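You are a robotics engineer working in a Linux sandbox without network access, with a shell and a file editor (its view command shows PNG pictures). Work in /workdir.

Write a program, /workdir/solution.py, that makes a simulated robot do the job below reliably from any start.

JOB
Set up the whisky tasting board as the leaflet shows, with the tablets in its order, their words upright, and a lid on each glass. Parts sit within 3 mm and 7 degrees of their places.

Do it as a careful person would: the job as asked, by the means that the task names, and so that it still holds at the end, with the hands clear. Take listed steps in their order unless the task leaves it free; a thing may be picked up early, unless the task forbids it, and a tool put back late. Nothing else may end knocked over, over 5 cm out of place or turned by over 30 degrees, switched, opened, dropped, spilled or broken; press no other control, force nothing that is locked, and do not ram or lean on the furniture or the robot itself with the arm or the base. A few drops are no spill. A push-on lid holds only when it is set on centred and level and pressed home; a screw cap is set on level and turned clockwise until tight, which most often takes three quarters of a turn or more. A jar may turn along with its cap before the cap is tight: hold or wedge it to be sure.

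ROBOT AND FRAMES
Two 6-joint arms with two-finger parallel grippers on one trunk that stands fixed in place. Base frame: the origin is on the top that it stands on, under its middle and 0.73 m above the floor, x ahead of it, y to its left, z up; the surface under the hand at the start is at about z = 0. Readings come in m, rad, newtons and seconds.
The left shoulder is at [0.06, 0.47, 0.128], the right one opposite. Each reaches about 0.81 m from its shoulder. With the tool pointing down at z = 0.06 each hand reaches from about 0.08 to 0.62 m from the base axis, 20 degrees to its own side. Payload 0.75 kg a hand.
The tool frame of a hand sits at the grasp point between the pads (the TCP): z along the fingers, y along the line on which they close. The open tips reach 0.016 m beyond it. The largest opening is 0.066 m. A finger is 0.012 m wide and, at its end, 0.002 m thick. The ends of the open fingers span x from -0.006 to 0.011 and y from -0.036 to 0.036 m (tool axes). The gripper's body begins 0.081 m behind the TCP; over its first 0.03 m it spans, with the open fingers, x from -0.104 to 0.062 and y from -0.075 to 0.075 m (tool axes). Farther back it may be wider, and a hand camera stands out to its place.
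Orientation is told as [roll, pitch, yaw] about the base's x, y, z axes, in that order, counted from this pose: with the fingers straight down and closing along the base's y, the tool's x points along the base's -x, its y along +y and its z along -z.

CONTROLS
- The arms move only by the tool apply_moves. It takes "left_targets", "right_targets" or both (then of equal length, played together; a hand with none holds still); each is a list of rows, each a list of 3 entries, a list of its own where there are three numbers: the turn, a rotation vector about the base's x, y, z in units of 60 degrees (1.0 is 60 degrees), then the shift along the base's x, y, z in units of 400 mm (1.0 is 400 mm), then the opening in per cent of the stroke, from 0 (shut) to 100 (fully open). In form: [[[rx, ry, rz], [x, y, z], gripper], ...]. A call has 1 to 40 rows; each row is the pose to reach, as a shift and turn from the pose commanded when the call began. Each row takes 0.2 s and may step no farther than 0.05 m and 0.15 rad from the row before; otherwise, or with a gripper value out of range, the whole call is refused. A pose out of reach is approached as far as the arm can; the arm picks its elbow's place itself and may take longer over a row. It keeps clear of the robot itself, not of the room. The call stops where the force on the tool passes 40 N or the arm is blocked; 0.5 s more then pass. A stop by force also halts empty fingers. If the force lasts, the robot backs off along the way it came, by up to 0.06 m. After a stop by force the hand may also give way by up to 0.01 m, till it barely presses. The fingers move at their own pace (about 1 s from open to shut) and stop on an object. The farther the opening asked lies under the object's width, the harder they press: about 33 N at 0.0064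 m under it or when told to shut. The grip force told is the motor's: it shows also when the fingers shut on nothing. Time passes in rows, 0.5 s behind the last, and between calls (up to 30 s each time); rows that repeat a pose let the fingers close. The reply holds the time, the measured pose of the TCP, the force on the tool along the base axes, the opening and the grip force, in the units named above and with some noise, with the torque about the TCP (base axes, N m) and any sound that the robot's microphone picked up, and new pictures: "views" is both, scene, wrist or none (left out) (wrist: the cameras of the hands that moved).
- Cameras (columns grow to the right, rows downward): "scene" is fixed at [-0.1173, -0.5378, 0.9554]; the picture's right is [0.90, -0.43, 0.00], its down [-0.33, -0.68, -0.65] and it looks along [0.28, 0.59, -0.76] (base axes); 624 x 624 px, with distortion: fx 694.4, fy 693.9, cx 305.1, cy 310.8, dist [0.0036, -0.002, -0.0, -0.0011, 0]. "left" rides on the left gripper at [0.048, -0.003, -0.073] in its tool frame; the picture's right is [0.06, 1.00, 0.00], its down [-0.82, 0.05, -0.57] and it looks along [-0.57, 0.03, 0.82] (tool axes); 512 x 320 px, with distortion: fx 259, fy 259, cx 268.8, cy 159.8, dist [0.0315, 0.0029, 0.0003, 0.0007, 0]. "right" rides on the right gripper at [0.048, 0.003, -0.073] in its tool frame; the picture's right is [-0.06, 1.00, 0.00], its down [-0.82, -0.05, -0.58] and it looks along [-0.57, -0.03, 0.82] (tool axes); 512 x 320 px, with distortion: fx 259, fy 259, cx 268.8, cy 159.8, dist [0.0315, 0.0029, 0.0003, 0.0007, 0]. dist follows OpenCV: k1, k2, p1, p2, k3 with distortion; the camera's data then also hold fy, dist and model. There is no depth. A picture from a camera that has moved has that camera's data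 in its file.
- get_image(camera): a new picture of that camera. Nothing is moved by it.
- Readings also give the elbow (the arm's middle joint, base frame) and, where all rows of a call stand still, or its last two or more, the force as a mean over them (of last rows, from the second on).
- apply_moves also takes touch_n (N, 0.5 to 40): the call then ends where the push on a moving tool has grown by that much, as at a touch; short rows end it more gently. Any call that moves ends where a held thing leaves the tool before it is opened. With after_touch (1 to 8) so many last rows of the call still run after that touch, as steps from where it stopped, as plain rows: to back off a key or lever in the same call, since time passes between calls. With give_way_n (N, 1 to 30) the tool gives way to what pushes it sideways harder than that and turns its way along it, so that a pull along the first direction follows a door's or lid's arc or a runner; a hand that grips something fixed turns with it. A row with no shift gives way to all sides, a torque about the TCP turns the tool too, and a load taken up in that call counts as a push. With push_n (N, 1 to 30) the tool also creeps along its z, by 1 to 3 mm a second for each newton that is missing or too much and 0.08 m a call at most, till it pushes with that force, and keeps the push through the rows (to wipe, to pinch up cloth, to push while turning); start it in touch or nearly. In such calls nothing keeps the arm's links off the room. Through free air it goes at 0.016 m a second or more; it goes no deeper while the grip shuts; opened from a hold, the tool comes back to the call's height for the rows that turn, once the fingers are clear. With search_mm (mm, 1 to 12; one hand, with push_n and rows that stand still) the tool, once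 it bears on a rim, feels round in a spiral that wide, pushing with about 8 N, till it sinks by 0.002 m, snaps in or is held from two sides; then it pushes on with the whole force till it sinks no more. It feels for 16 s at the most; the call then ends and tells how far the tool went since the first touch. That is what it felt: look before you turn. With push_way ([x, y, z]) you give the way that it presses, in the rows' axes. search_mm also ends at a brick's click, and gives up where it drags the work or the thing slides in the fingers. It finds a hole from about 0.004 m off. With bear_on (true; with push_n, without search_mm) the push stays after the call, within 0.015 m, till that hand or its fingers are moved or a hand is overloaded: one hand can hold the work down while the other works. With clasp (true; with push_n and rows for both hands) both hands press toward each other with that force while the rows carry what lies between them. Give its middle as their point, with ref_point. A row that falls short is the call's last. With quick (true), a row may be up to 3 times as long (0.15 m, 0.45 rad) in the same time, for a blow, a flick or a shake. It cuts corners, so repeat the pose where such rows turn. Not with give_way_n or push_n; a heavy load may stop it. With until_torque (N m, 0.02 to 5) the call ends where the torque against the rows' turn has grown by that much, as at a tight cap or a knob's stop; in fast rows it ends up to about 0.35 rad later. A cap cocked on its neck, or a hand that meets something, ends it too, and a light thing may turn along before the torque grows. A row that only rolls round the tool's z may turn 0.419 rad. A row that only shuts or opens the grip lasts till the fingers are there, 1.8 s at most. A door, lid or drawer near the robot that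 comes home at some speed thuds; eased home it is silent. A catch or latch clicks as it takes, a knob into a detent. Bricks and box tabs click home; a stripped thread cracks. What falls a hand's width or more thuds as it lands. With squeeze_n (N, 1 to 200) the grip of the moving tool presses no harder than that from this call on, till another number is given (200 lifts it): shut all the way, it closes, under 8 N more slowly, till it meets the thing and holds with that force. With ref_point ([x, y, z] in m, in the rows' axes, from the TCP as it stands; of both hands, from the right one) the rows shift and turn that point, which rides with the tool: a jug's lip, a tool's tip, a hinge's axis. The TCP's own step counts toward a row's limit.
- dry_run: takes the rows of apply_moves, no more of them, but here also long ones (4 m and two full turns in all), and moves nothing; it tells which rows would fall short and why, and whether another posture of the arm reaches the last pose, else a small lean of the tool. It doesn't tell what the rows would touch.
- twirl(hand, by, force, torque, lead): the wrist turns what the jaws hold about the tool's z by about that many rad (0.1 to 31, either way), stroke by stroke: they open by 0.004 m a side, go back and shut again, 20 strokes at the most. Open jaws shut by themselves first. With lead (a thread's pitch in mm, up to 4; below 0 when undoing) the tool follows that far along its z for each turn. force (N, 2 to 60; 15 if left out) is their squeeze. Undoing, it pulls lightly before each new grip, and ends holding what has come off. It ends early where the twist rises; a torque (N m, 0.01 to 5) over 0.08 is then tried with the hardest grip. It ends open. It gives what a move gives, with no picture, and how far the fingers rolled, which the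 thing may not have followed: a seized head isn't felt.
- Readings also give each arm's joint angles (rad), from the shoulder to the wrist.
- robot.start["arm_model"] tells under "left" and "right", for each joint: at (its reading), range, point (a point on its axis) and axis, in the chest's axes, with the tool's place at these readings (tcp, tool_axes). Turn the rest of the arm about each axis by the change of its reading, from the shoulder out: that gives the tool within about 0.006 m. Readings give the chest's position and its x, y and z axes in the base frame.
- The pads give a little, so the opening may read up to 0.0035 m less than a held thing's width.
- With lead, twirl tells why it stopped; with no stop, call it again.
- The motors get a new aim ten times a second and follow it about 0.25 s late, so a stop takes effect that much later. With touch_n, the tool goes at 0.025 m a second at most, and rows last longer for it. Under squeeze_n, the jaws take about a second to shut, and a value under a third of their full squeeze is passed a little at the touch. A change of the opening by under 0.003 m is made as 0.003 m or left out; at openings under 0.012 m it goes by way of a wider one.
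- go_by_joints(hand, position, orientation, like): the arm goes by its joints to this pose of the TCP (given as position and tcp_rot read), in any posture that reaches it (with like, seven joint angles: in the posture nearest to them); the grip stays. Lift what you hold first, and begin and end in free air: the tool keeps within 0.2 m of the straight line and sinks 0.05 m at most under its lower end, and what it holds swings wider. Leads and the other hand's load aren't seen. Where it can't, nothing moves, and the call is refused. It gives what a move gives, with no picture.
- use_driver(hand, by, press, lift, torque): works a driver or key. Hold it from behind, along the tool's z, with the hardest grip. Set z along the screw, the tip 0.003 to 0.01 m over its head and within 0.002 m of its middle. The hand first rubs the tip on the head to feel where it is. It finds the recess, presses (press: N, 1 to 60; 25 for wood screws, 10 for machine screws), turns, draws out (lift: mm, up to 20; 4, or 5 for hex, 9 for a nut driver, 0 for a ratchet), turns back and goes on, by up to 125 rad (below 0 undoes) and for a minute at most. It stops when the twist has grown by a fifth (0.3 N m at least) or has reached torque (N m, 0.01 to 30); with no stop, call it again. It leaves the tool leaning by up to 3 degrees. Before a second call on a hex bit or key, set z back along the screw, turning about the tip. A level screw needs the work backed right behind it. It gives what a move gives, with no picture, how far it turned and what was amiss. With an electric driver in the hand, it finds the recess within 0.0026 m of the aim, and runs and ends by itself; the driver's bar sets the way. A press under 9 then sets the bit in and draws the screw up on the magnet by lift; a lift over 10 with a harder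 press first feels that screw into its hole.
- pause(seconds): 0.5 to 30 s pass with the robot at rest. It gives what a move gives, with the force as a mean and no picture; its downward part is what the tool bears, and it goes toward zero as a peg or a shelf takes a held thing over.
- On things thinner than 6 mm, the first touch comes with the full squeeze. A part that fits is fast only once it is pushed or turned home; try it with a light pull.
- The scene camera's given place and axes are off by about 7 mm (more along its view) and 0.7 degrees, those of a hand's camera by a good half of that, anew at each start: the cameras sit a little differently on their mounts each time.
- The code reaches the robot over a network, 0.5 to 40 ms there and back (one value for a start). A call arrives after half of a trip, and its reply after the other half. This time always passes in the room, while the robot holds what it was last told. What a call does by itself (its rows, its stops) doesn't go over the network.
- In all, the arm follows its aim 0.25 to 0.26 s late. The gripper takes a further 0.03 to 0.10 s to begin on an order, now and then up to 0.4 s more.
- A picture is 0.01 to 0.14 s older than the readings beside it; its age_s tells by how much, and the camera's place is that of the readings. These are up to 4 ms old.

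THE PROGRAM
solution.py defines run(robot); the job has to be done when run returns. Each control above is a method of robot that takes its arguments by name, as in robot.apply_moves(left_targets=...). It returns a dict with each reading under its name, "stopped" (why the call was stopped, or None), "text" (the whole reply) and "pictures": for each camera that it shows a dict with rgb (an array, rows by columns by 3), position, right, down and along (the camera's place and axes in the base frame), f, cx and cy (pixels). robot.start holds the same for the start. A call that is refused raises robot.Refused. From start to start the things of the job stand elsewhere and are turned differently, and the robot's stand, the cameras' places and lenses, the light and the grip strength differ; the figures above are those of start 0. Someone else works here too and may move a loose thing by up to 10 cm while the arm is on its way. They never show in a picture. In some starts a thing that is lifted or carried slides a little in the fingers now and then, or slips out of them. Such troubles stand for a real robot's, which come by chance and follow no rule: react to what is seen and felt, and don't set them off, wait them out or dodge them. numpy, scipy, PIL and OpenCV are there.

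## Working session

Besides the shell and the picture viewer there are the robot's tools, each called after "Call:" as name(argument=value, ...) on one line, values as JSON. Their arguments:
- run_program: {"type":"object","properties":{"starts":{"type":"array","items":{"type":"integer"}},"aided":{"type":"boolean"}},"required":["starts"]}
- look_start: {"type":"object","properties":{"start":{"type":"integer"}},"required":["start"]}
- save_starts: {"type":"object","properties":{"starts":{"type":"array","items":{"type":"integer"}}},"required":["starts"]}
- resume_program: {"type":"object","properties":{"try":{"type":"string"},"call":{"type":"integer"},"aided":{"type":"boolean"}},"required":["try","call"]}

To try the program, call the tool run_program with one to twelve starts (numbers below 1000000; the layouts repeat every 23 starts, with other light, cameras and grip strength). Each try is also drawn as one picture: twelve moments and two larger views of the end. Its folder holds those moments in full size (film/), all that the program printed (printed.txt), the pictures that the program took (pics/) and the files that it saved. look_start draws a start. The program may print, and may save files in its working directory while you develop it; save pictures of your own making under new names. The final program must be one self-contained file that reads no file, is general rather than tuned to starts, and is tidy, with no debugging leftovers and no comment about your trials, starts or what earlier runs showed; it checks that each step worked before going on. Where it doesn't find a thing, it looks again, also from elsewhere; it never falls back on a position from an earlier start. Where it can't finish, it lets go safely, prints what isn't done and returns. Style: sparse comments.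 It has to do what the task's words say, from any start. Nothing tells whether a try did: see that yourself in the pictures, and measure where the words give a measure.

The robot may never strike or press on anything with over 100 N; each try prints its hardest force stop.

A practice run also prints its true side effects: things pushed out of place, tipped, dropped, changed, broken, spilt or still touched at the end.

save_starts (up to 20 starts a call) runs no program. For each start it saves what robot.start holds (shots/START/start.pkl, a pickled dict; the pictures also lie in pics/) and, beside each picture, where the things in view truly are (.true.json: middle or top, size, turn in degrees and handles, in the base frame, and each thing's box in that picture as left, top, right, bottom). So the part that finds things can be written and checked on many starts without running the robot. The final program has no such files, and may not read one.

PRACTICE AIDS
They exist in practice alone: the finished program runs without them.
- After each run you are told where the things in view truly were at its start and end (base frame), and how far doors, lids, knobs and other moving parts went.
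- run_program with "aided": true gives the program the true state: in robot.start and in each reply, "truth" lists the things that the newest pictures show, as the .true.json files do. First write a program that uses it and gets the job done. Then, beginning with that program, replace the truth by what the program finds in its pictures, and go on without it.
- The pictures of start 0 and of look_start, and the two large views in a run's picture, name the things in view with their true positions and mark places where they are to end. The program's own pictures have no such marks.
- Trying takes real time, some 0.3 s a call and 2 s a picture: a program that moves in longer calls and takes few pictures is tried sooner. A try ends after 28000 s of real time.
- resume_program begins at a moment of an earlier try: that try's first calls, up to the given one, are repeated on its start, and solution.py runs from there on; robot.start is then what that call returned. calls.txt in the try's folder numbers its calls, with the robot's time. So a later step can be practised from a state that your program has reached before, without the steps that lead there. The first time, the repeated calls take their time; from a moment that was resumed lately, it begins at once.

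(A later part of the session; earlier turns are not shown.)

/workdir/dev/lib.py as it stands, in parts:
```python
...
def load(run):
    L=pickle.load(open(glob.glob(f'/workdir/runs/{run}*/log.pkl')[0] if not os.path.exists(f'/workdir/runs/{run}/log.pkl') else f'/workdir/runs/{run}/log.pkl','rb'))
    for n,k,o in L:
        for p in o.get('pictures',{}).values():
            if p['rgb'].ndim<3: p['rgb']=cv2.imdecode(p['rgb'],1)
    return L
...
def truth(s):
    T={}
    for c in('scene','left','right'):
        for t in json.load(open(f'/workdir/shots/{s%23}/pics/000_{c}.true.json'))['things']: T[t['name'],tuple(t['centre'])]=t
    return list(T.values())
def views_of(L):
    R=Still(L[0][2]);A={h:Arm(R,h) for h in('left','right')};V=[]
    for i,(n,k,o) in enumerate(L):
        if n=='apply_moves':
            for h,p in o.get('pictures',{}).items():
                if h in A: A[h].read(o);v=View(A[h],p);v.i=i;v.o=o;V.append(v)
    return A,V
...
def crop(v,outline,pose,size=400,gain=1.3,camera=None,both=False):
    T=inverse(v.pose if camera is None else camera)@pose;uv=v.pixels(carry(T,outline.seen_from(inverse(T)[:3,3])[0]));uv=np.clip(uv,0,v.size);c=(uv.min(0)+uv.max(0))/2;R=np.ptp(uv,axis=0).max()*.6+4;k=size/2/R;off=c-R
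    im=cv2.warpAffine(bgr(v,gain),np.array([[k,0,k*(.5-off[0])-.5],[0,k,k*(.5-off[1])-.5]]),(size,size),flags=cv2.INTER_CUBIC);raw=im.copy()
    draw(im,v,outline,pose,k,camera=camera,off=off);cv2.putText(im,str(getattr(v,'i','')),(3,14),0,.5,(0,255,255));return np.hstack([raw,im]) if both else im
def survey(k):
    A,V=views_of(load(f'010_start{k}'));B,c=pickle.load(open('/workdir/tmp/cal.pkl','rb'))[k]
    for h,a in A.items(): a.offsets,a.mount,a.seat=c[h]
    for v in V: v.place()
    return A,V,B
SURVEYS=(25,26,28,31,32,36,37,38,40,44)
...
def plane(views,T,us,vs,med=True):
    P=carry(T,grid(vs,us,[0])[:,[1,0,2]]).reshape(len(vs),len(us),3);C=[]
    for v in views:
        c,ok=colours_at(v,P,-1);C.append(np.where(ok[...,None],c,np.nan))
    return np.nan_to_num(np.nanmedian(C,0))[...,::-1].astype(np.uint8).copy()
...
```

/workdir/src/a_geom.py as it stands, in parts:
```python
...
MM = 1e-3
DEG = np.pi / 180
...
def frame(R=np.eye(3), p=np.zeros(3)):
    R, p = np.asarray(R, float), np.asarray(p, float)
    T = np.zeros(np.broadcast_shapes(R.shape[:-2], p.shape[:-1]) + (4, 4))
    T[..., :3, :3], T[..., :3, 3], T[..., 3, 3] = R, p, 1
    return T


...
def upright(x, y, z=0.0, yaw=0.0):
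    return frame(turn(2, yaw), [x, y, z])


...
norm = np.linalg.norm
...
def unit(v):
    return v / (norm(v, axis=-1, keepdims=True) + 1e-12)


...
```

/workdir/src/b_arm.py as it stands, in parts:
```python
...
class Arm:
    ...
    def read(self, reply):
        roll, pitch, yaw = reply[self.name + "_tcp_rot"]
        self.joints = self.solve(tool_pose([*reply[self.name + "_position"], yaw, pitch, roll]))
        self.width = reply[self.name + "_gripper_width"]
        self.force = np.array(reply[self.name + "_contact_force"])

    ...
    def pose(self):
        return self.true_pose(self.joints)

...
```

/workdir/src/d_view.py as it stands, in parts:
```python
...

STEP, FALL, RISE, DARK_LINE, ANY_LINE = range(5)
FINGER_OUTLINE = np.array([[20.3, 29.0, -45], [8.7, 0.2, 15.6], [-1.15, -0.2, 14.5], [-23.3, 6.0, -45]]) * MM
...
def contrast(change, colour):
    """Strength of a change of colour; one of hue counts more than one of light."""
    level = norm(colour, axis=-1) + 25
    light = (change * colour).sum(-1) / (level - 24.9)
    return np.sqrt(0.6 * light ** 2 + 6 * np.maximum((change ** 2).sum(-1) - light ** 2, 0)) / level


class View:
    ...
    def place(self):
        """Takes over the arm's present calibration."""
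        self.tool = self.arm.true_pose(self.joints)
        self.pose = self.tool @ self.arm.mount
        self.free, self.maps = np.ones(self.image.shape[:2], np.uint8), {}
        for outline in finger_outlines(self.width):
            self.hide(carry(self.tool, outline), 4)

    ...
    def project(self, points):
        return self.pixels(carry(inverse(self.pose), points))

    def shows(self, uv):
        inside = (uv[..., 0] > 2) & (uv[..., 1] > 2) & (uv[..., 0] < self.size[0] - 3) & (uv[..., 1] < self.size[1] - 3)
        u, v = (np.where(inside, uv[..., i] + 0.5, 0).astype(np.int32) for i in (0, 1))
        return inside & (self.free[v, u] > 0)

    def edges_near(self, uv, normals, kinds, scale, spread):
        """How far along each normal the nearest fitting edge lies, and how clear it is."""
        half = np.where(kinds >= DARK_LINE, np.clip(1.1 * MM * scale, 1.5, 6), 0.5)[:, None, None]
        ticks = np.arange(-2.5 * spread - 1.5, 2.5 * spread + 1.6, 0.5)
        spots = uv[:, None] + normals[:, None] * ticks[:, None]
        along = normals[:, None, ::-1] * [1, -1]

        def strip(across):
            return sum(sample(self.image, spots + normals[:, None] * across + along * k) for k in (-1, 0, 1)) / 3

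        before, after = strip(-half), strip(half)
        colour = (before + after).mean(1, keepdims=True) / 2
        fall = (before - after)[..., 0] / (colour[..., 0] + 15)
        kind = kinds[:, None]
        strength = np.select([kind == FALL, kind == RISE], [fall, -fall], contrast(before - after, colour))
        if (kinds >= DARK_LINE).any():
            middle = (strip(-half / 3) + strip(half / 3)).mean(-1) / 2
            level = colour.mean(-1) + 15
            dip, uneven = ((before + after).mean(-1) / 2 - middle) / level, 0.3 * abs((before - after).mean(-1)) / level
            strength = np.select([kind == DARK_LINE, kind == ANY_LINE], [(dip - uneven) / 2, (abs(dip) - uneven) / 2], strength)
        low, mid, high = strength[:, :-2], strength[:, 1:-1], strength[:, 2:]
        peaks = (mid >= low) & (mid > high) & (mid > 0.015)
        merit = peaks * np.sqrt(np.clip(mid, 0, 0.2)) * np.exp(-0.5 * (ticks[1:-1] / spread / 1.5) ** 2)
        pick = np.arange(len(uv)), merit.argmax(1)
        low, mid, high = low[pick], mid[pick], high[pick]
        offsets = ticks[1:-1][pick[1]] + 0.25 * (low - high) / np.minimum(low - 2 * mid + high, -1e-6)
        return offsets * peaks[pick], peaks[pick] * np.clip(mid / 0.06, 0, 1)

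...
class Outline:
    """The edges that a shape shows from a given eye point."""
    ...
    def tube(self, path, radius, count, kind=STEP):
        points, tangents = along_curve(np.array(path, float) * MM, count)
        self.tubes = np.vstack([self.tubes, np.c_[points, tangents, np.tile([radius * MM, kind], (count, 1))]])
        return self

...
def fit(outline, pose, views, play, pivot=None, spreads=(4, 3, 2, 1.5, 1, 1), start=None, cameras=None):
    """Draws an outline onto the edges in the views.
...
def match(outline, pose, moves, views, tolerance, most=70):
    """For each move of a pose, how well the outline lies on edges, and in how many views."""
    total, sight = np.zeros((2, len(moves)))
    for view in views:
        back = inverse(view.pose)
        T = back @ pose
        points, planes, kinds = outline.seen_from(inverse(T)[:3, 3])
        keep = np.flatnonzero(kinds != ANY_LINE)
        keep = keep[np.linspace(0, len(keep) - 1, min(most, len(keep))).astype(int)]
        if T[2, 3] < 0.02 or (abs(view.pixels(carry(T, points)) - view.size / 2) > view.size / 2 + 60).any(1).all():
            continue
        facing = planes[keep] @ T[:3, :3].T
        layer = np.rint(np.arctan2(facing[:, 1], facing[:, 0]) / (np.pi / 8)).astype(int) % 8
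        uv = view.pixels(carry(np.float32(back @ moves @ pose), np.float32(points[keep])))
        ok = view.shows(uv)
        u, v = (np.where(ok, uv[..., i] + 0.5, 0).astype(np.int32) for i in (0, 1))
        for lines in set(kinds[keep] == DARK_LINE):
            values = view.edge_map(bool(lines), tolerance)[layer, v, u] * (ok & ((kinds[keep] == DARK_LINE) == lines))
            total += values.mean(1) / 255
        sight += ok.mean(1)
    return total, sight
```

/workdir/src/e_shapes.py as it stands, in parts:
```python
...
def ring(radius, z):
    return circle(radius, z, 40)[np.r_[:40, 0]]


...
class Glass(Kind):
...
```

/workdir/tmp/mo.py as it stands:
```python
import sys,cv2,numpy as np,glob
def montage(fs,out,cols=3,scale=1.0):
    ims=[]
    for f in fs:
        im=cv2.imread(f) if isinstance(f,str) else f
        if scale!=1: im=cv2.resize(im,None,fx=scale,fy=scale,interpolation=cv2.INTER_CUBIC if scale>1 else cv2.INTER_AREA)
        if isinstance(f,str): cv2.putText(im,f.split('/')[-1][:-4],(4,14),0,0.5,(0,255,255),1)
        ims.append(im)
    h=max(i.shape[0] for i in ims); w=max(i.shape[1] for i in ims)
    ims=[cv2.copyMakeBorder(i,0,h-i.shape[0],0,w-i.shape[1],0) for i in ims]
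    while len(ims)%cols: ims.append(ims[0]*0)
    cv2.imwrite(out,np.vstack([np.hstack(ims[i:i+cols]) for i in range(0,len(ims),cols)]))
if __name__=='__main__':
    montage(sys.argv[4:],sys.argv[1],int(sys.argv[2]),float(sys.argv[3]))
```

```bash
cd /workdir; ls runs; ls runs/011/*; cat tmp/p1.py
```

```text
003_start0
004_start0
004_start1
004_start2
004_start4
005_start0
005_start1
006_start0
007_start0
008_start1
009_start0
009_start11
009_start18
010_start25
010_start26
010_start28
010_start31
010_start32
010_start36
010_start37
010_start38
010_start40
010_start44
011_start0
011_start3
exec(open('dev/lib.py').read())
def world(k):
    tr=truth(k);R=Still(shot(k));H=Hands(R);S=H.scene
    b=[t for t in tr if t['name']=='tasting board'][0];S.board=B=upright(*b['centre'][:2],0,b['yaw']*DEG)
    ty=[t for t in tr if t['name']=='yellow tablet'][0]['centre'];dx,dy=ty[0]-.213,ty[1]-.27
    ol=[t for t in tr if t['name']=='optic leaflet']
    if ol: dx,dy=ol[0]['centre'][0]-.577,ol[0]['centre'][1]+.37
    S.back,S.left=.69+dx,.57+dy
    tl=[t for t in tr if t['name']=='tasting board leaflet'];L=[upright(.48+dx,-.37+dy,0,-np.pi/2),upright(*tl[0]['centre'][:2],0,tl[0]['yaw']*DEG)@shift([0,-.0965,0]) if tl else upright(.475+dx,.16+dy,0,-np.pi/2)]
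    S.fixed=[s.moved(T) for T in L for s in LEAFLET_SOLIDS]+[Solid(upright(.278+dx,-.238+dy),0,.045,0,(.055,.045)),Solid(upright(.278+dx,-.238+dy),0,.075,0,(.04,.03)),Solid(upright(.3+dx,-.372+dy),0,.115,0,(.05,.05)),Solid(upright(.408+dx,-.26+dy),0,.075,.014)]
    for t in tr:
        n=t['name'];T=upright(*t['centre'][:2],0,t['yaw']*DEG)
        if 'tablet' in n: S.things.append(Thing(Tablet,raised(T,.005),n.split()[0]));S.fixed.append(Solid(T,0,.014,0,(.036,.016)))
        if n=='nosing glass': S.things.append(Thing(Glass,T if t['tilt']==0 else upright(.333,.463,0,-20*DEG)@Glass.lying))
        if n=='nosing lid': S.things.append(Thing(Lid,T))
        if n=='little jug': S.things.append(Thing(Jug,T@shift([-.0085,0,0])))
    return H,S,B
if __name__=='__main__':
  for k in range(23):
    H,S,B=world(k);out=[];t0=time.time()
    G={Tablet:[B@upright(x*MM,-.04,.01) for x in STATIONS],Glass:[B@upright(x*MM,.018,.018) for x in STATIONS],Lid:[B@upright(x*MM,.018,.138) for x in STATIONS],Jug:[B@upright(.122,0,.018)]}
    for K in(Tablet,Glass,Lid,Jug):
        th=[t for t in S.things if t.kind is K];th.sort(key=lambda t:('yellow','red','blue').index(t.tint) if t.tint else -t.pose[1,3]*np.sign(-B[1,0]))
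        for t,g in zip(th,G[K]):
            sp=[H.space(a,K.opening,without=[t]) for a in H.arms];P=plan_moves(sp,K,t.pose,turned_alike(K,g))
            if P: p=P[0];out.append('%s:%s%+.0f/%.1f'%(K.name[0],p.arm.name[0].upper(),p.arm.state_of(t.pose@inverse(p.grip))[4]/DEG,p.cost))
            else:
                mid=upright(.3,0);f=lambda T:''.join(s.arm.name[0] for s in sp if np.isfinite(stance_costs(s,T@inverse(grips_of(K,T)),.03)).any())
                out.append('%s:--(%s>%s)'%(K.name[0],f(t.pose),f(g)))
            t.pose=g
    print(k,*out,'%.1f'%(time.time()-t0))ls: cannot access 'runs/011/*': No such file or directory
```

```bash
cd /workdir && ls runs/011_start0 runs/011_start0/film | head -40; cut -c1-150 runs/011_start0/notes.txt | sed -n '25,140p'
```

```text
runs/011_start0:
calls.txt
film
film.png
log.pkl
marks.pkl
notes.txt
pics
printed.txt
solution.py

runs/011_start0/film:
00_0s.png
01_25s.png
02_54s.png
03_88s.png
04_113s.png
05_146s.png
06_208s.png
07_256s.png
08_317s.png
09_392s.png
10_485s.png
11_589s.png
69 STATE yellow tablet[212 272   5] red tablet[213 202   6] blue tablet[211 342   4] glass[334 377   1] glass[ 414 -144    2] glass[449 465   2] lid[ 
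69 BRING yellow tablet left 1.10
72 refit yellow tablet 0.98 48 [-0.  -0.   0.3  0.7  0.4 -0.8] 
73   near [-0.8 -0.6  0.2 -1.4  1.3 14.6]
74   near [-0.9 -0.6  0.1 -0.6  0.4  8.9]
75   near [-0.9 -0.6  0.1 -0.   0.4  5. ]
76   near [-0.8 -0.7  0.   0.4  0.1  1.3]
77 refit yellow tablet 1.00 41 [ 0.   0.  -0.5 -0.2  0.2  0.5] 
78 gripped 43.10 19.00 [-0.8 -0.7  0.   0.7  0.2  0.9]
79 in hand yellow tablet 1.00 37 [ 0.3 -6.8  0.2  1.4 -0.1  5.2] 
81 in hand yellow tablet 1.00 41 [ 0.   6.4  0.1 -1.2  0.  -5.1] 
83 in hand yellow tablet 1.00 41 [ 0.   0.  -0.1 -0.  -0.1  0.1] 
83 board 0.87 133 [ 0.  -0.1 -0.   0.3  0.3  0.2] 
84   lower 30.00 [-0.3 -0.2  0.2 -1.4  0.2 31.5] [-2.8  2.6 -0.3]
85   lower 27.00 [ 0.2  0.4  0.  -1.6 -0.1 25.9] [-4.4  3.5  0.4]
86   lower 24.00 [-0.2 -0.3 -0.2  1.7 -1.4 25.3] [-2.2  1.7  1.7]
87 in hand yellow tablet 1.00 41 [ 0.1  0.3  0.2  0.1  0.1 -0.4] 
87 board 0.86 125 [ 0.1 -0.1  0.   0.5  0.1  0. ] 
88   lower 21.00 [-0.4 -0.5 -0.   3.5 -2.5 23.9] [ 1.3 -0.5  2.8]
89   lower 19.00 [-0.4 -0.4  0.1  0.2 -0.2 18.2] [ 1.6 -0.2  2.9]
90   lower 17.00 [-0.4 -0.5  0.1 -0.1  0.1 17.1] [ 1.5 -0.2  2.3]
91   lower 16.00 [-0.4 -0.4  0.1  0.2  0.2 16.4] [0.7 0.3 2.3]
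92 in hand yellow tablet 1.00 41 [ 0. -0. -0.  0. -0.  0.] 
93   down [-0.5 -0.5  0.1  0.7 -0.6 14.5] [ 1.5 -0.7  2.4]
94   down [-0.5 -0.6  0.1  1.1 -0.8 11.9] [ 2.1 -1.1  4.9]
95   down [-0.4 -0.6  0.1  0.5 -0.   8.9] [ 0.8 -0.2  2.6]
96   down [-0.4 -0.6  0.1  0.4  0.2  6.7] [ 0.9 -1.1  2.6]
97   down [-0.4 -0.6  0.   0.3 -0.1  4. ] [ 0.6 -0.9  1.9]
98   down [-0.4 -0.6  0.   0.   0.   1.2] [ 1.6 -1.1  2.9]
99   down [-0.4 -0.6  0.  -0.1 -0.2 -0.7] [ 1.  -1.6  5.9]
100   down [-0.4 -0.7  0.   0.3 -0.3 -1. ] [ 0.1  0.6 11.4]
101   down [-0.6 -0.9  0.1  1.1 -0.7 -1.7] [-0.5  0.9 17. ]
102   down [-0.9 -1.2  0.1  2.5 -0.9 -2.4] [-0.4  1.4 19.4]
103 in hand yellow tablet 1.00 36 [ 1.8 -6.  -0.3 -0.   0.6  8.3] 
104 released [-0.5 -0.7  0.1  0.1  0.8 -8.4]
106 refit yellow tablet 0.73 48 [-0.1 -0.1 -0.2  0.   0.4 -2. ] 
106 PLACED yellow tablet [ 0.8 -7.4 -0.5  3.   0.3  3.9]
106 BRING red tablet left 0.66
108 refit red tablet 0.96 48 [-0.  -0.   0.2  0.4  0.3 -1.1] 
109   near [-0.6 -0.3  0.3 -1.1  1.2 13.8]
110   near [-0.7 -0.3  0.3 -0.2  0.2  9.1]
111   near [-0.6 -0.3  0.3  0.   0.3  5. ]
112   near [-0.6 -0.3  0.2  0.2  0.1  1.2]
113 refit red tablet 1.00 42 [-0.   0.  -0.1  0.1 -0.1  0.2] 
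114 gripped 43.10 19.60 [-0.5 -0.4  0.2  0.1 -0.2 -0.3]
115 in hand red tablet 0.94 35 [ 0.3 -6.6  0.2  2.4  0.2  3.4] 
117 in hand red tablet 1.00 40 [-0.2  6.4  0.1 -1.7 -0.6 -4.2] 
119 in hand red tablet 1.00 40 [ 0.   0.2 -0.   0.1  0.1 -0.2] 
119 board 0.92 153 [0.  0.  0.  0.3 0.2 0.5] 
120   lower 30.00 [-0.1 -0.2 -0.   0.   1.3 30.2] [-0.1  0.9  2.1]
121   lower 27.00 [-0.1 -0.3  0.1  0.9  0.2 27.3] [ 0.1 -0.6  2.4]
122   lower 24.00 [-0.2 -0.3  0.2  0.9 -0.  24.7] [ 1.1 -0.7  2.7]
123 in hand red tablet 0.95 44 [-1.6  7.5 -0.4 -2.1 -0.3 -4.4] 
123 board 0.94 126 [-0.1 -0.1  0.   0.2  0.1  0.3] 
124   lower 21.00 [-1.7  7.3 -0.2 -1.2 -0.1 19.6] [ 1.  -0.8  2.5]
125   lower 19.00 [-1.6  7.4 -0.2 -1.2 -0.1 18.9] [ 0.1 -0.2  2.6]
126   lower 17.00 [-1.7  7.3 -0.2 -0.7 -0.6 17.5] [ 0.4 -0.9  3. ]
127   lower 16.00 [-1.7  7.3 -0.2  0.2 -0.5 15.4] [ 0.7 -0.6  2.6]
128 in hand red tablet 0.95 44 [ 0.2 -1.4  0.1  0.6 -0.1  0.6] 
129   down [-0.7  8.4 -0.2 -2.4  3.3  9.8] [-3.5  2.1  0. ]
130   down [-0.5  8.5 -0.1 -2.6  3.4  8.3] [-4.6  4.5  4.3]
131   down [-0.7  8.4 -0.1 -1.4  2.2  8.3] [-5.9  7.5  7.5]
132   down [-0.9  8.5 -0.2 -0.6 -0.   2.2] [-3.1  2.   1.5]
133   down [-1.2  8.2 -0.1  0.7 -1.8  1.5] [-2.1  2.7  4.3]
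134   down [-1.4  8.1 -0.1  1.3 -2.6  0.8] [-0.8  1.   3.8]
135   down [-1.5  8.1 -0.1  1.7 -2.8 -2.4] [-0.1  1.1  3.2]
136   down [-1.6  8.  -0.1  1.7 -3.2 -4.4] [ 0.1 -0.6  3. ]
137   down [-1.6  7.9  0.   1.3 -2.  -7.1] [ 2.  -1.6 11.6]
138   down [-1.7  7.8  0.   1.4 -2.1 -7.1] [ 0.1 -1.6 14.6]
139   down [-2.   7.6 -0.   1.6 -2.4 -7.3] [ 1.6 -1.6 16.4]
140   down [-2.   7.5 -0.   2.2 -2.2 -7.7] [ 1.  -0.2 18.2]
141 in hand red tablet 0.90 41 [  2.  -10.8  -0.3   6.2   0.4   4.1] 
142 released [ -1.7   8.1  -0.    0.5   0.  -13.5]
144 refit red tablet 0.90 48 [-0.1  0.1  0.  -3.5 -0.3  2. ] 
144 PLACED red tablet [-0.3 -3.4 -0.3  5.2 -2.  -1.3]
144 BRING blue tablet left 1.27
146 refit blue tablet 0.98 48 [-0.1 -0.  -1.2 -0.2  0.4  0.1] 
147   near [ 0.4  0.6  0.1  1.7 -0.  14.2]
148   near [ 0.4  0.6  0.1  1.3 -0.2  9.6]
149   near [ 0.4  0.6  0.   1.3 -0.5  5.1]
150   near [ 0.4  0.5  0.  -0.4 -0.2  1.4]
151 refit blue tablet 1.00 42 [ 0.1 -0.1  1.3 -0.1  0.1  0.6] 
152 gripped 43.10 17.80 [ 0.4  0.5  0.  -0.8  0.1  0.5]
153 in hand blue tablet 0.87 42 [-0.1 -0.7  0.1  2.   0.8  1.3] 
155 in hand blue tablet 1.00 42 [-0.2 -0.9 -0.1 -1.3 -0.6 -1.7] 
157 in hand blue tablet 1.00 43 [ 0.  -0.  -0.  -0.  -0.  -0.1] 
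157 board 0.91 54 [ 0.   0.   0.2  2.3 -1.7  0.4] 
158   lower 30.00 [ 0.4  0.4  0.3 -0.4  1.6 27.6] [ 7.2 -7.1  0. ]
159   lower 27.00 [-0.1  0.3  0.4 -0.4  0.9 26.6] [ 4.8 -5.  -1.3]
160   lower 24.00 [-0.3 -0.   0.1  0.7  0.4 26.2] [ 5.5 -4.9 -0.6]
161 in hand blue tablet 1.00 43 [ 0.1 -0.3 -0.   0.1  0.  -0.1] 
161 board 0.88 44 [ 0.  -0.   0.2  2.6 -2.2 -0.2] 
162   lower 21.00 [-0.6 -0.4  0.1  1.  -0.  24.3] [ 4.9 -5.6  0.6]
163   lower 19.00 [-0.6 -0.5  0.1  0.7  0.  21. ] [ 4.5 -4.7  0. ]
164   lower 17.00 [-0.7 -0.7  0.   0.2 -0.1 18.5] [ 4.4 -4.9  1.7]
165   lower 16.00 [-0.8 -0.8  0.   0.2 -0.4 17.3] [ 3.8 -3.8  1.5]
166 in hand blue tablet 1.00 43 [0.  0.1 0.1 0.  0.1 0.1] 
167   down [-0.8 -0.8  0.  -0.4 -0.3 14.9] [ 3.3 -4.4  1.8]
168   down [-1.  -0.9  0.  -0.2 -0.6 13.4] [ 3.6 -3.8  1.7]
169   down [-1.  -1.  -0.1  0.1 -0.6 12.8] [ 2.8 -3.1  1. ]
170   down [-1.1 -1.1 -0.  -0.  -0.5 11.1] [ 4.  -1.6  1.6]
171   down [-1.2 -1.2  0.  -0.1 -0.6 10.1] [ 1.9 -0.7  2.7]
172   down [-1.3 -1.3  0.   0.1 -0.3  7.6] [ 2.8 -2.2  1.5]
173   down [-1.4 -1.4  0.   0.3 -0.5  6.3] [ 2.1 -1.6  1.4]
174   down [-1.5 -1.5  0.1  0.3 -0.4  5.1] [ 1.3 -1.3  3. ]
175   down [-1.6 -1.6  0.1  0.2 -0.4  3.3] [0.7 0.  3.7]
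176   down [-1.6 -1.7  0.2  0.2 -0.3  0.6] [ 1.3 -1.3  2.9]
177   down [-1.6 -1.7  0.2  0.2 -0.2 -0.2] [ 2.6 -1.9  6.1]
178   down [-1.7 -1.7  0.2  0.2 -0.5 -0.5] [ 2.2 -1.2  9.3]
179   down [-1.8 -1.8  0.1  0.4 -1.  -1. ] [ 1.4  0.1 12.2]
180 in hand blue tablet 0.77 43 [-0.1  0.2  1.4 -1.8 -0.9 -1.3] 
181 released [-1.6 -1.5 -0.1  0.1 -0.4 -6.8]
183 refit blue tablet 0.98 48 [ 0.2  0.  -0.   1.8  0.7  0.8] 
183 PLACED blue tablet [-1.7 -1.6  1.7  3.  -3.3 -1.7]
183 BRING glass left 0.02
185 refit glass 0.90 86 [ 0.  -0.1  0.   0.6 -0.2  0.3] 
```

View /workdir/start0/pics/000_scene.png

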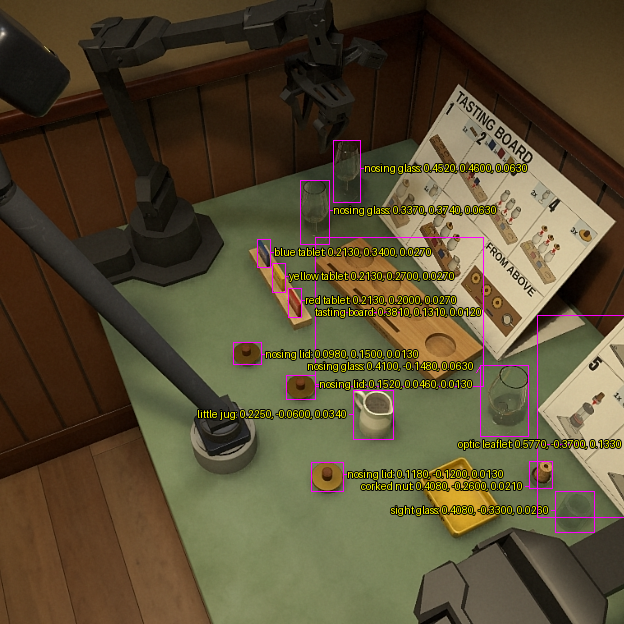

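```bash
cd /workdir && cat > tmp/q.py <<'E'
exec(open('dev/lib.py').read())
for k in range(23):
    print(k,[(t['name'][:8],t['tilt'],round(t['yaw'])) for t in truth(k) if 'tablet' in t['name']],[(t['name'][7:],t['tilt']) for t in truth(k) if t['tilt']>1 and 'leaflet' not in t['name']], [ (np.round(t['centre'][:2],2).tolist(),round(t['yaw'])) for t in truth(k) if t['name']=='tasting board'])
print(truth(0)[0])
E
python3 tmp/q.py; cut -c1-130 runs/011_start0/notes.txt | sed -n '141,250p'
```

```text
0 [('yellow t', 0, -90), ('red tabl', 0, -90), ('blue tab', 0, -90)] [] [([0.38, 0.13], -80)]
1 [('yellow t', 0, -90), ('red tabl', 0, -90), ('blue tab', 0, -90)] [] [([0.37, 0.14], -80)]
2 [('yellow t', 0, -90), ('red tabl', 0, -90), ('blue tab', 0, -90)] [] [([0.39, 0.16], 81)]
3 [('yellow t', 0, -90), ('red tabl', 0, -90), ('blue tab', 0, -90)] [] [([0.37, 0.18], -89)]
4 [('yellow t', 0, -90), ('red tabl', 0, -90), ('blue tab', 0, -90)] [] [([0.34, 0.13], -108)]
5 [('yellow t', 0, -90), ('red tabl', 0, -90), ('blue tab', 0, -90)] [] [([0.45, 0.22], -95)]
6 [('yellow t', 0, -90), ('red tabl', 0, -90), ('blue tab', 0, -90)] [] [([0.33, 0.18], -96)]
7 [('yellow t', 0, -90), ('red tabl', 0, -90), ('blue tab', 0, -90)] [] [([0.37, 0.22], -86)]
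8 [('yellow t', 0, -90), ('red tabl', 0, -90), ('blue tab', 0, -90)] [] [([0.4, 0.23], -91)]
9 [('yellow t', 0, -90), ('red tabl', 0, -90), ('blue tab', 0, -90)] [('glass', 88)] [([0.36, 0.2], -89)]
10 [('yellow t', 0, -90), ('red tabl', 0, -90), ('blue tab', 0, -90)] [] [([0.41, 0.16], -94)]
11 [('yellow t', 0, -90), ('red tabl', 0, -90), ('blue tab', 0, -90)] [] [([0.36, 0.11], -89)]
12 [('yellow t', 0, -90), ('red tabl', 0, -90), ('blue tab', 0, -90)] [] [([0.42, 0.21], -92)]
13 [('yellow t', 0, -90), ('red tabl', 0, -90), ('blue tab', 0, -90)] [] [([0.37, 0.2], -87)]
14 [('yellow t', 0, -90), ('red tabl', 0, -90), ('blue tab', 0, -90)] [] [([0.29, 0.15], 76)]
15 [('yellow t', 0, -90), ('red tabl', 0, -90), ('blue tab', 0, -90)] [] [([0.36, 0.26], -89)]
16 [('yellow t', 0, -90), ('red tabl', 0, -90), ('blue tab', 0, -90)] [] [([0.38, 0.22], -104)]
17 [('yellow t', 0, -90), ('red tabl', 0, -90), ('blue tab', 0, -90)] [] [([0.37, 0.17], -77)]
18 [('yellow t', 0, -90), ('red tabl', 0, -90), ('blue tab', 0, -90)] [] [([0.35, 0.13], 96)]
19 [('yellow t', 0, -90), ('red tabl', 0, -90), ('blue tab', 0, -90)] [] [([0.38, 0.16], -84)]
20 [('yellow t', 0, -90), ('red tabl', 0, -90), ('blue tab', 0, -90)] [] [([0.36, 0.21], 84)]
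21 [('yellow t', 0, -90), ('red tabl', 0, -90), ('blue tab', 0, -90)] [] [([0.41, 0.2], -96)]
22 [('yellow t', 0, -90), ('red tabl', 0, -90), ('blue tab', 0, -90)] [] [([0.32, 0.17], -89)]
{'name': 'tasting board', 'centre': [0.381, 0.131, 0.012], 'size': [0.34, 0.112, 0.024], 'yaw': -80.0, 'tilt': 0, 'foot_top_z': [0.0, 0.024]}
186   near [-0.6 -0.   0.2 -0.6  0.  13.1]
187   near [-0.7 -0.1  0.1 -0.5 -0.   9.7]
188   near [-0.6  0.1 -0.1 -0.2  0.1  4.6]
189   near [-0.6  0.1 -0.1 -0.2  0.3  1.3]
190 refit glass 0.88 77 [-0.1 -0.3 -0.   0.4 -0.1 -0.3] 
191 gripped 54.60 9.40 [-0.6  0.1 -0.1 -0.5  0.5 -0.3]
192 in hand glass 0.98 52 [-0.1 -0.1  0.   0.7 -0.3  0.2] 
194 in hand glass 1.00 51 [-0.1 -0.2  0.   0.2 -0.1  0. ] 
196 in hand glass 1.00 50 [ 0.1 -0.1  0.   0.4  0.1 -0.1] 
196 board 1.00 51 [-0.1  0.   0.2  2.9 -2.  -0. ] 
197   lower 22.00 [ 0.3  0.2  0.  -3.1  1.6 16.5] [-0.4  0.  -3.4]
198   lower 19.00 [-0.1  0.3  0.1 -2.   1.7 16.3] [ 0.5 -0.5 -2.2]
199   lower 16.00 [-0.2 -0.   0.  -0.2  0.6 18.3] [-2.7  2.2 -3.6]
200 in hand glass 0.95 50 [ 0.  -0.   0.   0.   0.1  0. ] 
200 board 0.98 54 [-0.1  0.   0.2  2.9 -1.8  0.2] 
201   lower 13.00 [-0.7 -0.6  0.1  2.2 -2.1 17.6] [ 6.  -4.5  1. ]
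202   lower 11.00 [-0.5 -0.3  0.1  0.4 -0.3  8. ] [ 6.3 -5.6  0.5]
203   lower 9.00 [-0.5 -0.3  0.1 -0.   0.3  7. ] [ 6.4 -6.3  0.5]
204   lower 8.00 [-0.5 -0.3  0.1  0.   0.2  5.8] [ 6.6 -6.3  0.5]
205 in hand glass 0.98 50 [-0.1 -0.1 -0.   0.1 -0.1  0. ] 
206   down [-0.6 -0.4  0.2  0.5 -0.2  5.7] [ 5.1 -5.2  0.1]
207   down [-0.6 -0.4  0.2  0.3  0.1  2.9] [ 6.5 -6.   0.4]
208   down [-0.7 -0.6  0.1  0.9 -0.4  1.4] [ 5.8 -5.3  1. ]
209   down [-0.7 -0.6  0.1  0.6 -0.3 -0.3] [ 5.1 -5.7  0.8]
210   down [-0.7 -0.7  0.1  0.7 -0.  -2.7] [ 4.7 -6.9  3. ]
211   down [-0.8 -1.   0.1  1.1 -1.4 -3.2] [ 3.1 -2.7  3.7]
212   down [-0.8 -1.   0.1  1.1 -1.4 -3.2] [ 4.3 -5.3  5.7]
213   down [-1.  -1.1  0.2  1.2 -1.6 -3.2] [ 4.1 -4.9  8.5]
214 in hand glass 0.90 50 [ 0.9  0.5 -0.  -0.9  1.2  0.4] 
215 released [-1.1 -1.2  0.2  1.2 -1.3 -6.2]
217 refit glass 0.91 86 [-0.2  0.1 -0.3 -0.4 -0.4 -0.2] 
217 PLACED glass [-0.4 -0.5  0.1  2.8 -2.6 -2.9]
217 BRING glass left 0.03
219 refit glass 0.83 86 [ 0.2 -0.1  0.   0.2  0.6  0.1] 
220   near [-0.7  0.1  0.2 -0.7  1.3 11.7]
221   near [-0.7  0.1  0.2 -0.1  0.6  9.2]
222   near [-0.7  0.1  0.2  0.3 -0.4  4.7]
223   near [-0.7  0.2  0.2  0.3 -0.1  0.9]
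224 refit glass 0.66 73 [-0.2 -0.4 -0.2  0.9 -0.3  0.1] 
225 gripped 55.20 9.70 [-0.5  0.3  0.2 -0.2  0.1 -1.3]
226 in hand glass 0.84 44 [ 0.4  0.2 -0.  -0.8  0.9  0.4] 
228 in hand glass 0.82 44 [-1.  -0.8  0.   1.8 -2.5 -0.4] 
230 in hand glass 1.00 44 [ 0.3 -0.1  0.   0.2  0.6  0. ] 
230 board 1.00 21 [ 0.  -0.   0.2  2.   0.4 -0. ] 
231   lower 22.00 [-0.2  0.2 -0.1 -2.2 -0.1 22.5] [-0.4  0.9  1.2]
232   lower 19.00 [-0.2  0.2 -0.4 -1.  -1.2 18. ] [ 0.7 -0.4  1. ]
233   lower 16.00 [ 0.1 -0.4 -0.4  2.2  0.2 17.4] [ 1.7 -1.6  1.5]
234 in hand glass 1.00 44 [-0.1 -0.  -0.   0.1 -0.3 -0. ] 
234 board 1.00 21 [-0.   0.   0.1  2.4 -1.7 -0.1] 
235   lower 13.00 [-0.  -0.5 -0.3  0.8  1.4 14. ] [ 1.6 -1.4  1.6]
236   lower 11.00 [ 0.1 -0.6 -0.3  1.2 -0.1 10.4] [ 1.3 -0.4  1.8]
237   lower 9.00 [ 0.  -0.4 -0.3 -0.1  0.3  8. ] [ 1.9 -2.1  2.3]
238   lower 8.00 [-0.1 -0.5 -0.3 -0.5 -0.8  8. ] [ 1.9 -0.9  1.9]
239 in hand glass 0.95 44 [-0.   0.1 -0.  -0.2  0.1  0. ] 
240   down [-0.  -0.6 -0.3 -0.1 -1.   7. ] [ 2.2 -2.   5.3]
241   down [-0.4 -1.2 -0.2  2.3 -2.1  5.7] [ 7.9 -5.7  9.7]
242   down [-0.5 -1.2 -0.2  3.4 -1.4  5.1] [ 8.2 -5.5 10.9]
243   down [-0.5 -1.5 -0.3  4.2 -1.6  3.7] [ 8.1 -3.6 10.8]
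244   down [-0.1 -0.8 -0.1 -1.7  1.2 -3.3] [ 0.7 -0.8  4.5]
245   down [-0.1 -0.8 -0.1 -1.6  0.9 -3.4] [ 0.1 -0.2  5.6]
246   down [-0.3 -1.1 -0.1 -0.2 -0.3 -3.9] [ 3.7 -2.5  6.7]
247   down [-0.7 -1.3 -0.2  0.5 -2.  -4.6] [ 2.6 -4.2  8.3]
248 in hand glass 0.33 55 [-0.4  1.2  0.1  0.1 -0.  -2.5] 
249 released [-0.4 -0.7 -0.2 -2.  -0.8 -9.6]
251 refit glass 0.33 86 [-0.1  0.1 -0.2 -1.2 -4.5 -3.3] 
251 PLACED glass [ -1.4  -0.3  -0.1   2.3  -9.  -11.3]
251 BRING glass left 4.10
253 refit glass 0.65 96 [-0.2 -0.2  0.   1.7 -2.2 -0.8] 
254   near [ 0.2  0.5 -0.2 -6.5  7.8  1.2]
255   near [ 0.2  0.5 -0.3 -4.9  4.6  5.7]
256   near [ 0.2  0.5 -0.3 -3.2  1.7  3.4]
257   near [ 0.2  0.5 -0.3 -0.3  0.5 -0.3]
258 refit glass 0.55 93 [-0.1 -0.3  0.1 -0.1 -0.4  0.8] 
259 gripped 53.90 9.80 [ 0.   0.4 -0.3  0.3 -0.1  1.1]
260 in hand glass 0.67 86 [ 1.   0.8  0.1 -1.1  2.6  0.4] 
262 in hand glass 0.64 85 [-0.7  0.1  0.3 -0.1 -1.7  0.1] 
264 in hand glass 0.75 86 [-0.1 -3.  -1.4  4.3 -0.6 -2.1] 
264 board 0.96 47 [-0.1 -0.   0.2  1.9 -0.4  0.3] 
265   lower 22.00 [-0.2 -0.7 -0.1 -2.7  1.8 18.2] [-3.5  1.  -1.7]
266   lower 19.00 [ 0.3 -0.2 -0.3 -1.4  2.4 16.1] [-4.9  1.8 -2.4]
267   lower 16.00 [ 0.1  0.3  0.4  0.   1.1 16.2] [-4.5  2.7 -2.8]
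268 in hand glass 0.67 86 [ 0.7  0.3 -0.2 -0.5  1.3  0.1] 
268 board 0.98 47 [-0.1 -0.   0.3  2.  -0.9  0.4] 
269   lower 13.00 [ 0.8  0.6 -0.3 -0.7 -0.2 13.6] [-2.3  2.8  0.1]
270   lower 11.00 [ 0.6  0.2 -0.4  1.7 -1.5 13.5] [-0.8  1.2  0.3]
271   lower 9.00 [ 0.5 -0.3 -0.6  2.5 -2.3 11.7] [ 0.5 -0.3  2.1]
272   lower 8.00 [ 0.5 -0.1 -0.6  0.5 -0.9  7.5] [ 0.7 -0.5  2.1]
273 in hand glass 0.71 87 [ 0.2 -0.7 -0.4  0.8  0.1 -0.1] 
274   down [ 0.4 -0.2 -0.4  0.4 -0.8  5.6] [ 0.3 -1.6  1. ]
275   down [ 0.2 -0.2 -0.7 -0.  -0.4  2.6] [ 0.9 -1.   1.9]
276   down [ 0.4  0.1 -0.5  0.4  0.2 -0. ] [-0.3 -0.7  1.6]
277   down [ 0.2 -0.  -0.4  0.2  0.3 -1.2] [ 0.3 -0.7  2.5]
278   down [-0.2 -0.2 -0.3  1.3 -1.  -1.7] [ 1.1 -0.9  5.8]
279   down [-0.3 -0.5 -0.2  2.2 -2.1 -2.3] [ 1.4 -1.5  7.3]
280   down [-0.6 -0.8  0.   2.8 -2.4 -2.7] [-0.5  0.  12.5]
281 in hand glass 0.70 86 [ 0.9  0.3 -0.3 -0.2  1.4  0.3] 
282 released [ 0.4 -0.3 -0.1  0.3  0.5 -9.2]
284 refit glass 0.66 96 [-0.3  0.1 -0.3  0.5 -0.9 -0.6] 
284 PLACED glass [-0.1 -0.4 -0.3  5.1 -2.8 -2.7]
284 BRING lid left 1.10
286 refit lid 1.00 69 [ 0.1 -0.1 -0.   0.3 -0.  -0.2] 
287   near [-0.4  0.   0.  -1.   1.5  9.5]
288   near [-0.1  0.1  0.  -0.5  2.4  6.8]
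289   near [ 0.4  0.2  0.1 -0.4  3.   3. ]
290   near [ 0.4  0.2  0.1 -0.   0.7  0.3]
291 refit lid 1.00 56 [ 0.   0.1  0.   0.1 -0.1  0.2] 
292 gripped 14.60 19.30 [ 0.1  0.1 -0.   1.2 -0.4  0.5]
293 in hand lid 0.97 37 [-1.8 -2.  -0.   1.6 -0.9 -1.4] 
295 in hand lid 1.00 37 [-0.3 -0.2 -0.   0.3 -0.1 -0.3] 
297 in hand lid 1.00 36 [ 1.1  0.4  0.  -0.6 -0.   0.8] 
```

```bash
cd /workdir && cat > tmp/w1.py <<'E'
exec(open('dev/lib.py').read())
ims=[]
for k in SURVEYS[:10]:
    A,V,B=survey(k)
    for t in truth(k):
        if 'tablet' in t['name']:
            T=upright(*t['centre'][:2],.005,t['yaw']*DEG)
            for side in(0,np.pi):
                F=T@upright(0,0,0,side)@frame(np.array([[1,0,0],[0,0,-1],[0,1,0]]).astype(float),[0,-.003,.022])
                n=F[:3,2];c=F[:3,3]
                sc=[(unit(v.pose[:3,3]-c)@n)/norm(v.pose[:3,3]-c)*v.shows(v.project(c[None]))[0] for v in V]
                v=V[int(np.argmax(sc))]
                ims.append(cv2.convertScaleAbs(plane([v],F,np.arange(-26,26,.5)*MM,np.arange(26,-26,-.5)*MM),alpha=1.5))
montage(ims,'tmp/a.png',12)
E
python3 tmp/w1.py
```

```text
(no output)
```

View /workdir/tmp/a.png

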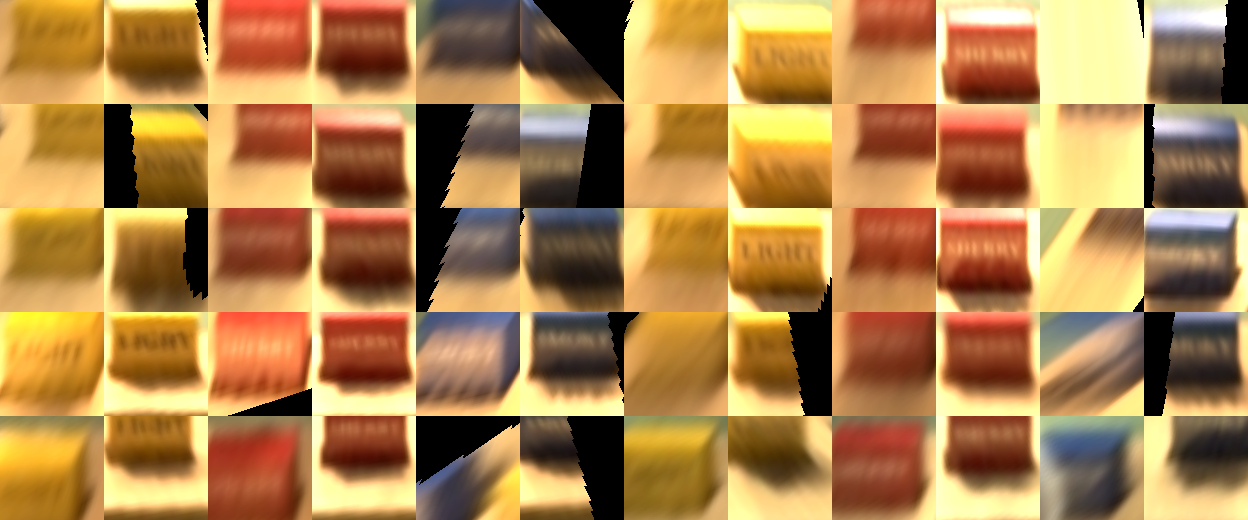

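```bash
cd /workdir && python3 dev/show.py 011_start0 192 196 205 230 264 273 -s 1.3 -c 3 -z 110,0,430,320 -r -g 1.5
```

```text
(no output)
```

View /workdir/tmp/a.png

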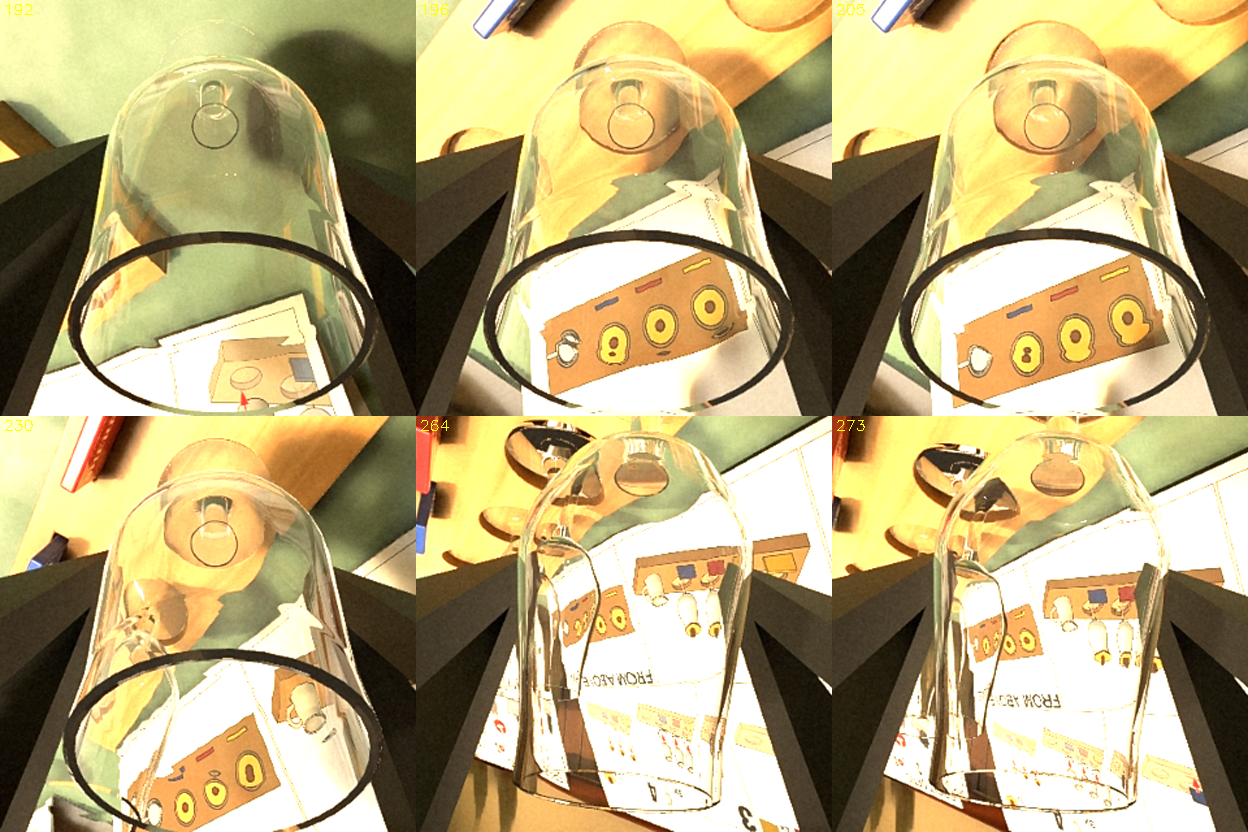

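```bash
cd /workdir && cat >> dev/lib.py <<'E'
def restored(run,state=-1):
    """arms (calibrated as in the run), views by call number, board, marks by call number"""
    A,V=views_of(load(run));M,S=pickle.load(open(f'/workdir/runs/{run}/marks.pkl','rb'));c,B=S[state][:2]
    for h,a in A.items(): a.offsets,a.mount,a.seat=c[h]
    for v in V: v.place()
    K={}
    for m in M: K.setdefault(m[0],[]).append(m[3])
    return A,{v.i:v for v in V},B,K
E
python3 - <<'E'
import re
s=open('/workdir/src/d_view.py').read()
s=s.replace("STEP, FALL, RISE, DARK_LINE, ANY_LINE = range(5)","STEP, FALL, DARK_LINE, THIN_LINE, ANY_LINE = range(5)")
s=s.replace("""        half = np.where(kinds >= DARK_LINE, np.clip(1.1 * MM * scale, 1.5, 6), 0.5)[:, None, None]
""","""        half = np.select([kinds < DARK_LINE, kinds == THIN_LINE], [0.5, 1.5], np.clip(1.1 * MM * scale, 1.5, 6))[:, None, None]
""")
s=s.replace("strength = np.select([kind == FALL, kind == RISE], [fall, -fall], contrast(before - after, colour))","strength = np.where(kind == FALL, fall, contrast(before - after, colour))")
s=s.replace("strength = np.select([kind == DARK_LINE, kind == ANY_LINE], [(dip - uneven) / 2, (abs(dip) - uneven) / 2], strength)","strength = np.where(kind < DARK_LINE, strength, (np.where(kind == ANY_LINE, abs(dip), dip) - uneven) / 2)")
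s=s.replace("keep = np.flatnonzero(kinds != ANY_LINE)","keep = np.flatnonzero(kinds < THIN_LINE)")
open('/workdir/src/d_view.py','w').write(s)
E
cat > tmp/g1.py <<'E'
exec(open('dev/lib.py').read())
A,V,B,K=restored('011_start0')
for grp in ([185,190],[219,224],[217],[253,258]):
    vs=[V[i] for i in grp];T=K[grp[-1]][0];T=upright(*T[:2,3],T[2,3])
    z0=0.014 if grp==[217] else 0
    T[2,3]=z0
    f=fit(Glass.outline,T,vs,(.01,.01,.01,3,3,1.5),spreads=(5,3,2,1.5,1));T=f.pose;print(grp,f.support,T[:3,3]/MM)
    for r in(7,7.5,8,8.5):
        g=fit(Outline().tube(ring(r,48),0,30,THIN_LINE),T,vs,(.01,.01,.01,.05,.05,6),spreads=(5,3,2,1.5,1))
        h=fit(Outline().tube(ring(r,48),0,30,THIN_LINE),g.pose,vs,(.01,.01,.01,2,2,.05),spreads=(2,1.5,1,.6))
        print('  ring',r,round(g.support,2),48+(g.pose-T)[2,3]/MM,round(h.support,2),(h.pose-g.pose)[:3,3]/MM)
    ims=[crop(v,Outline().tube(ring(7.5,48),0,30,THIN_LINE).tube(ring(26,0),0,40).tube(ring(26,2.5),0,40),T,400,1.6,both=True) for v in vs]
    globals().setdefault('I',[]).extend(ims)
montage(I[:6],'tmp/a.png',2)
E
python3 tmp/g1.py
```

```text
[185, 190] 0.7124395725185886 [334.34 376.92   1.22]
  ring 7 0.39 45.4947827961162 0.31 [-0.1  -0.16  0.  ]
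  ring 7.5 0.58 44.16038195765621 0.49 [-0.42  0.06  0.  ]
  ring 8 0.75 43.08764633553069 0.54 [ 0.11  0.11 -0.  ]
  ring 8.5 0.27 41.776827685370264 0.35 [ 0.76  0.45 -0.  ]
[219, 224] 0.6151399467140436 [448.93 465.12   1.92]
  ring 7 0.42 46.375450631468944 0.37 [0.06 0.15 0.  ]
  ring 7.5 0.53 45.0550243970428 0.4 [-0.05 -0.06  0.  ]
  ring 8 0.68 43.89155734597561 0.54 [ 0.02 -0.   -0.  ]
  ring 8.5 0.3 42.672489367275254 0.33 [ 0.46  0.23 -0.  ]
[217] 0.8372093023255814 [407.12 102.13  15.36]
  ring 7 0.33 44.79708907019429 0.45 [-1.13  0.11 -0.  ]
  ring 7.5 0.83 43.24559287941162 0.73 [-0.08 -0.03  0.  ]
  ring 8 0.6 42.14678198516129 0.51 [ 0.15  0.32 -0.  ]
  ring 8.5 0.29 40.68043568219883 0.42 [ 0.44  0.66 -0.  ]
[253, 258] 0.363577811027828 [ 415.61 -146.5     1.22]
  ring 7 0.46 45.799930876236054 0.42 [0.92 0.46 0.  ]
  ring 7.5 0.34 45.413193970294664 0.51 [0.65 0.05 0.  ]
  ring 8 0.42 45.2225798077088 0.26 [ 0.53  0.36 -0.  ]
  ring 8.5 0.36 44.712197784827644 0.21 [ 0.02 -0.01 -0.  ]
```

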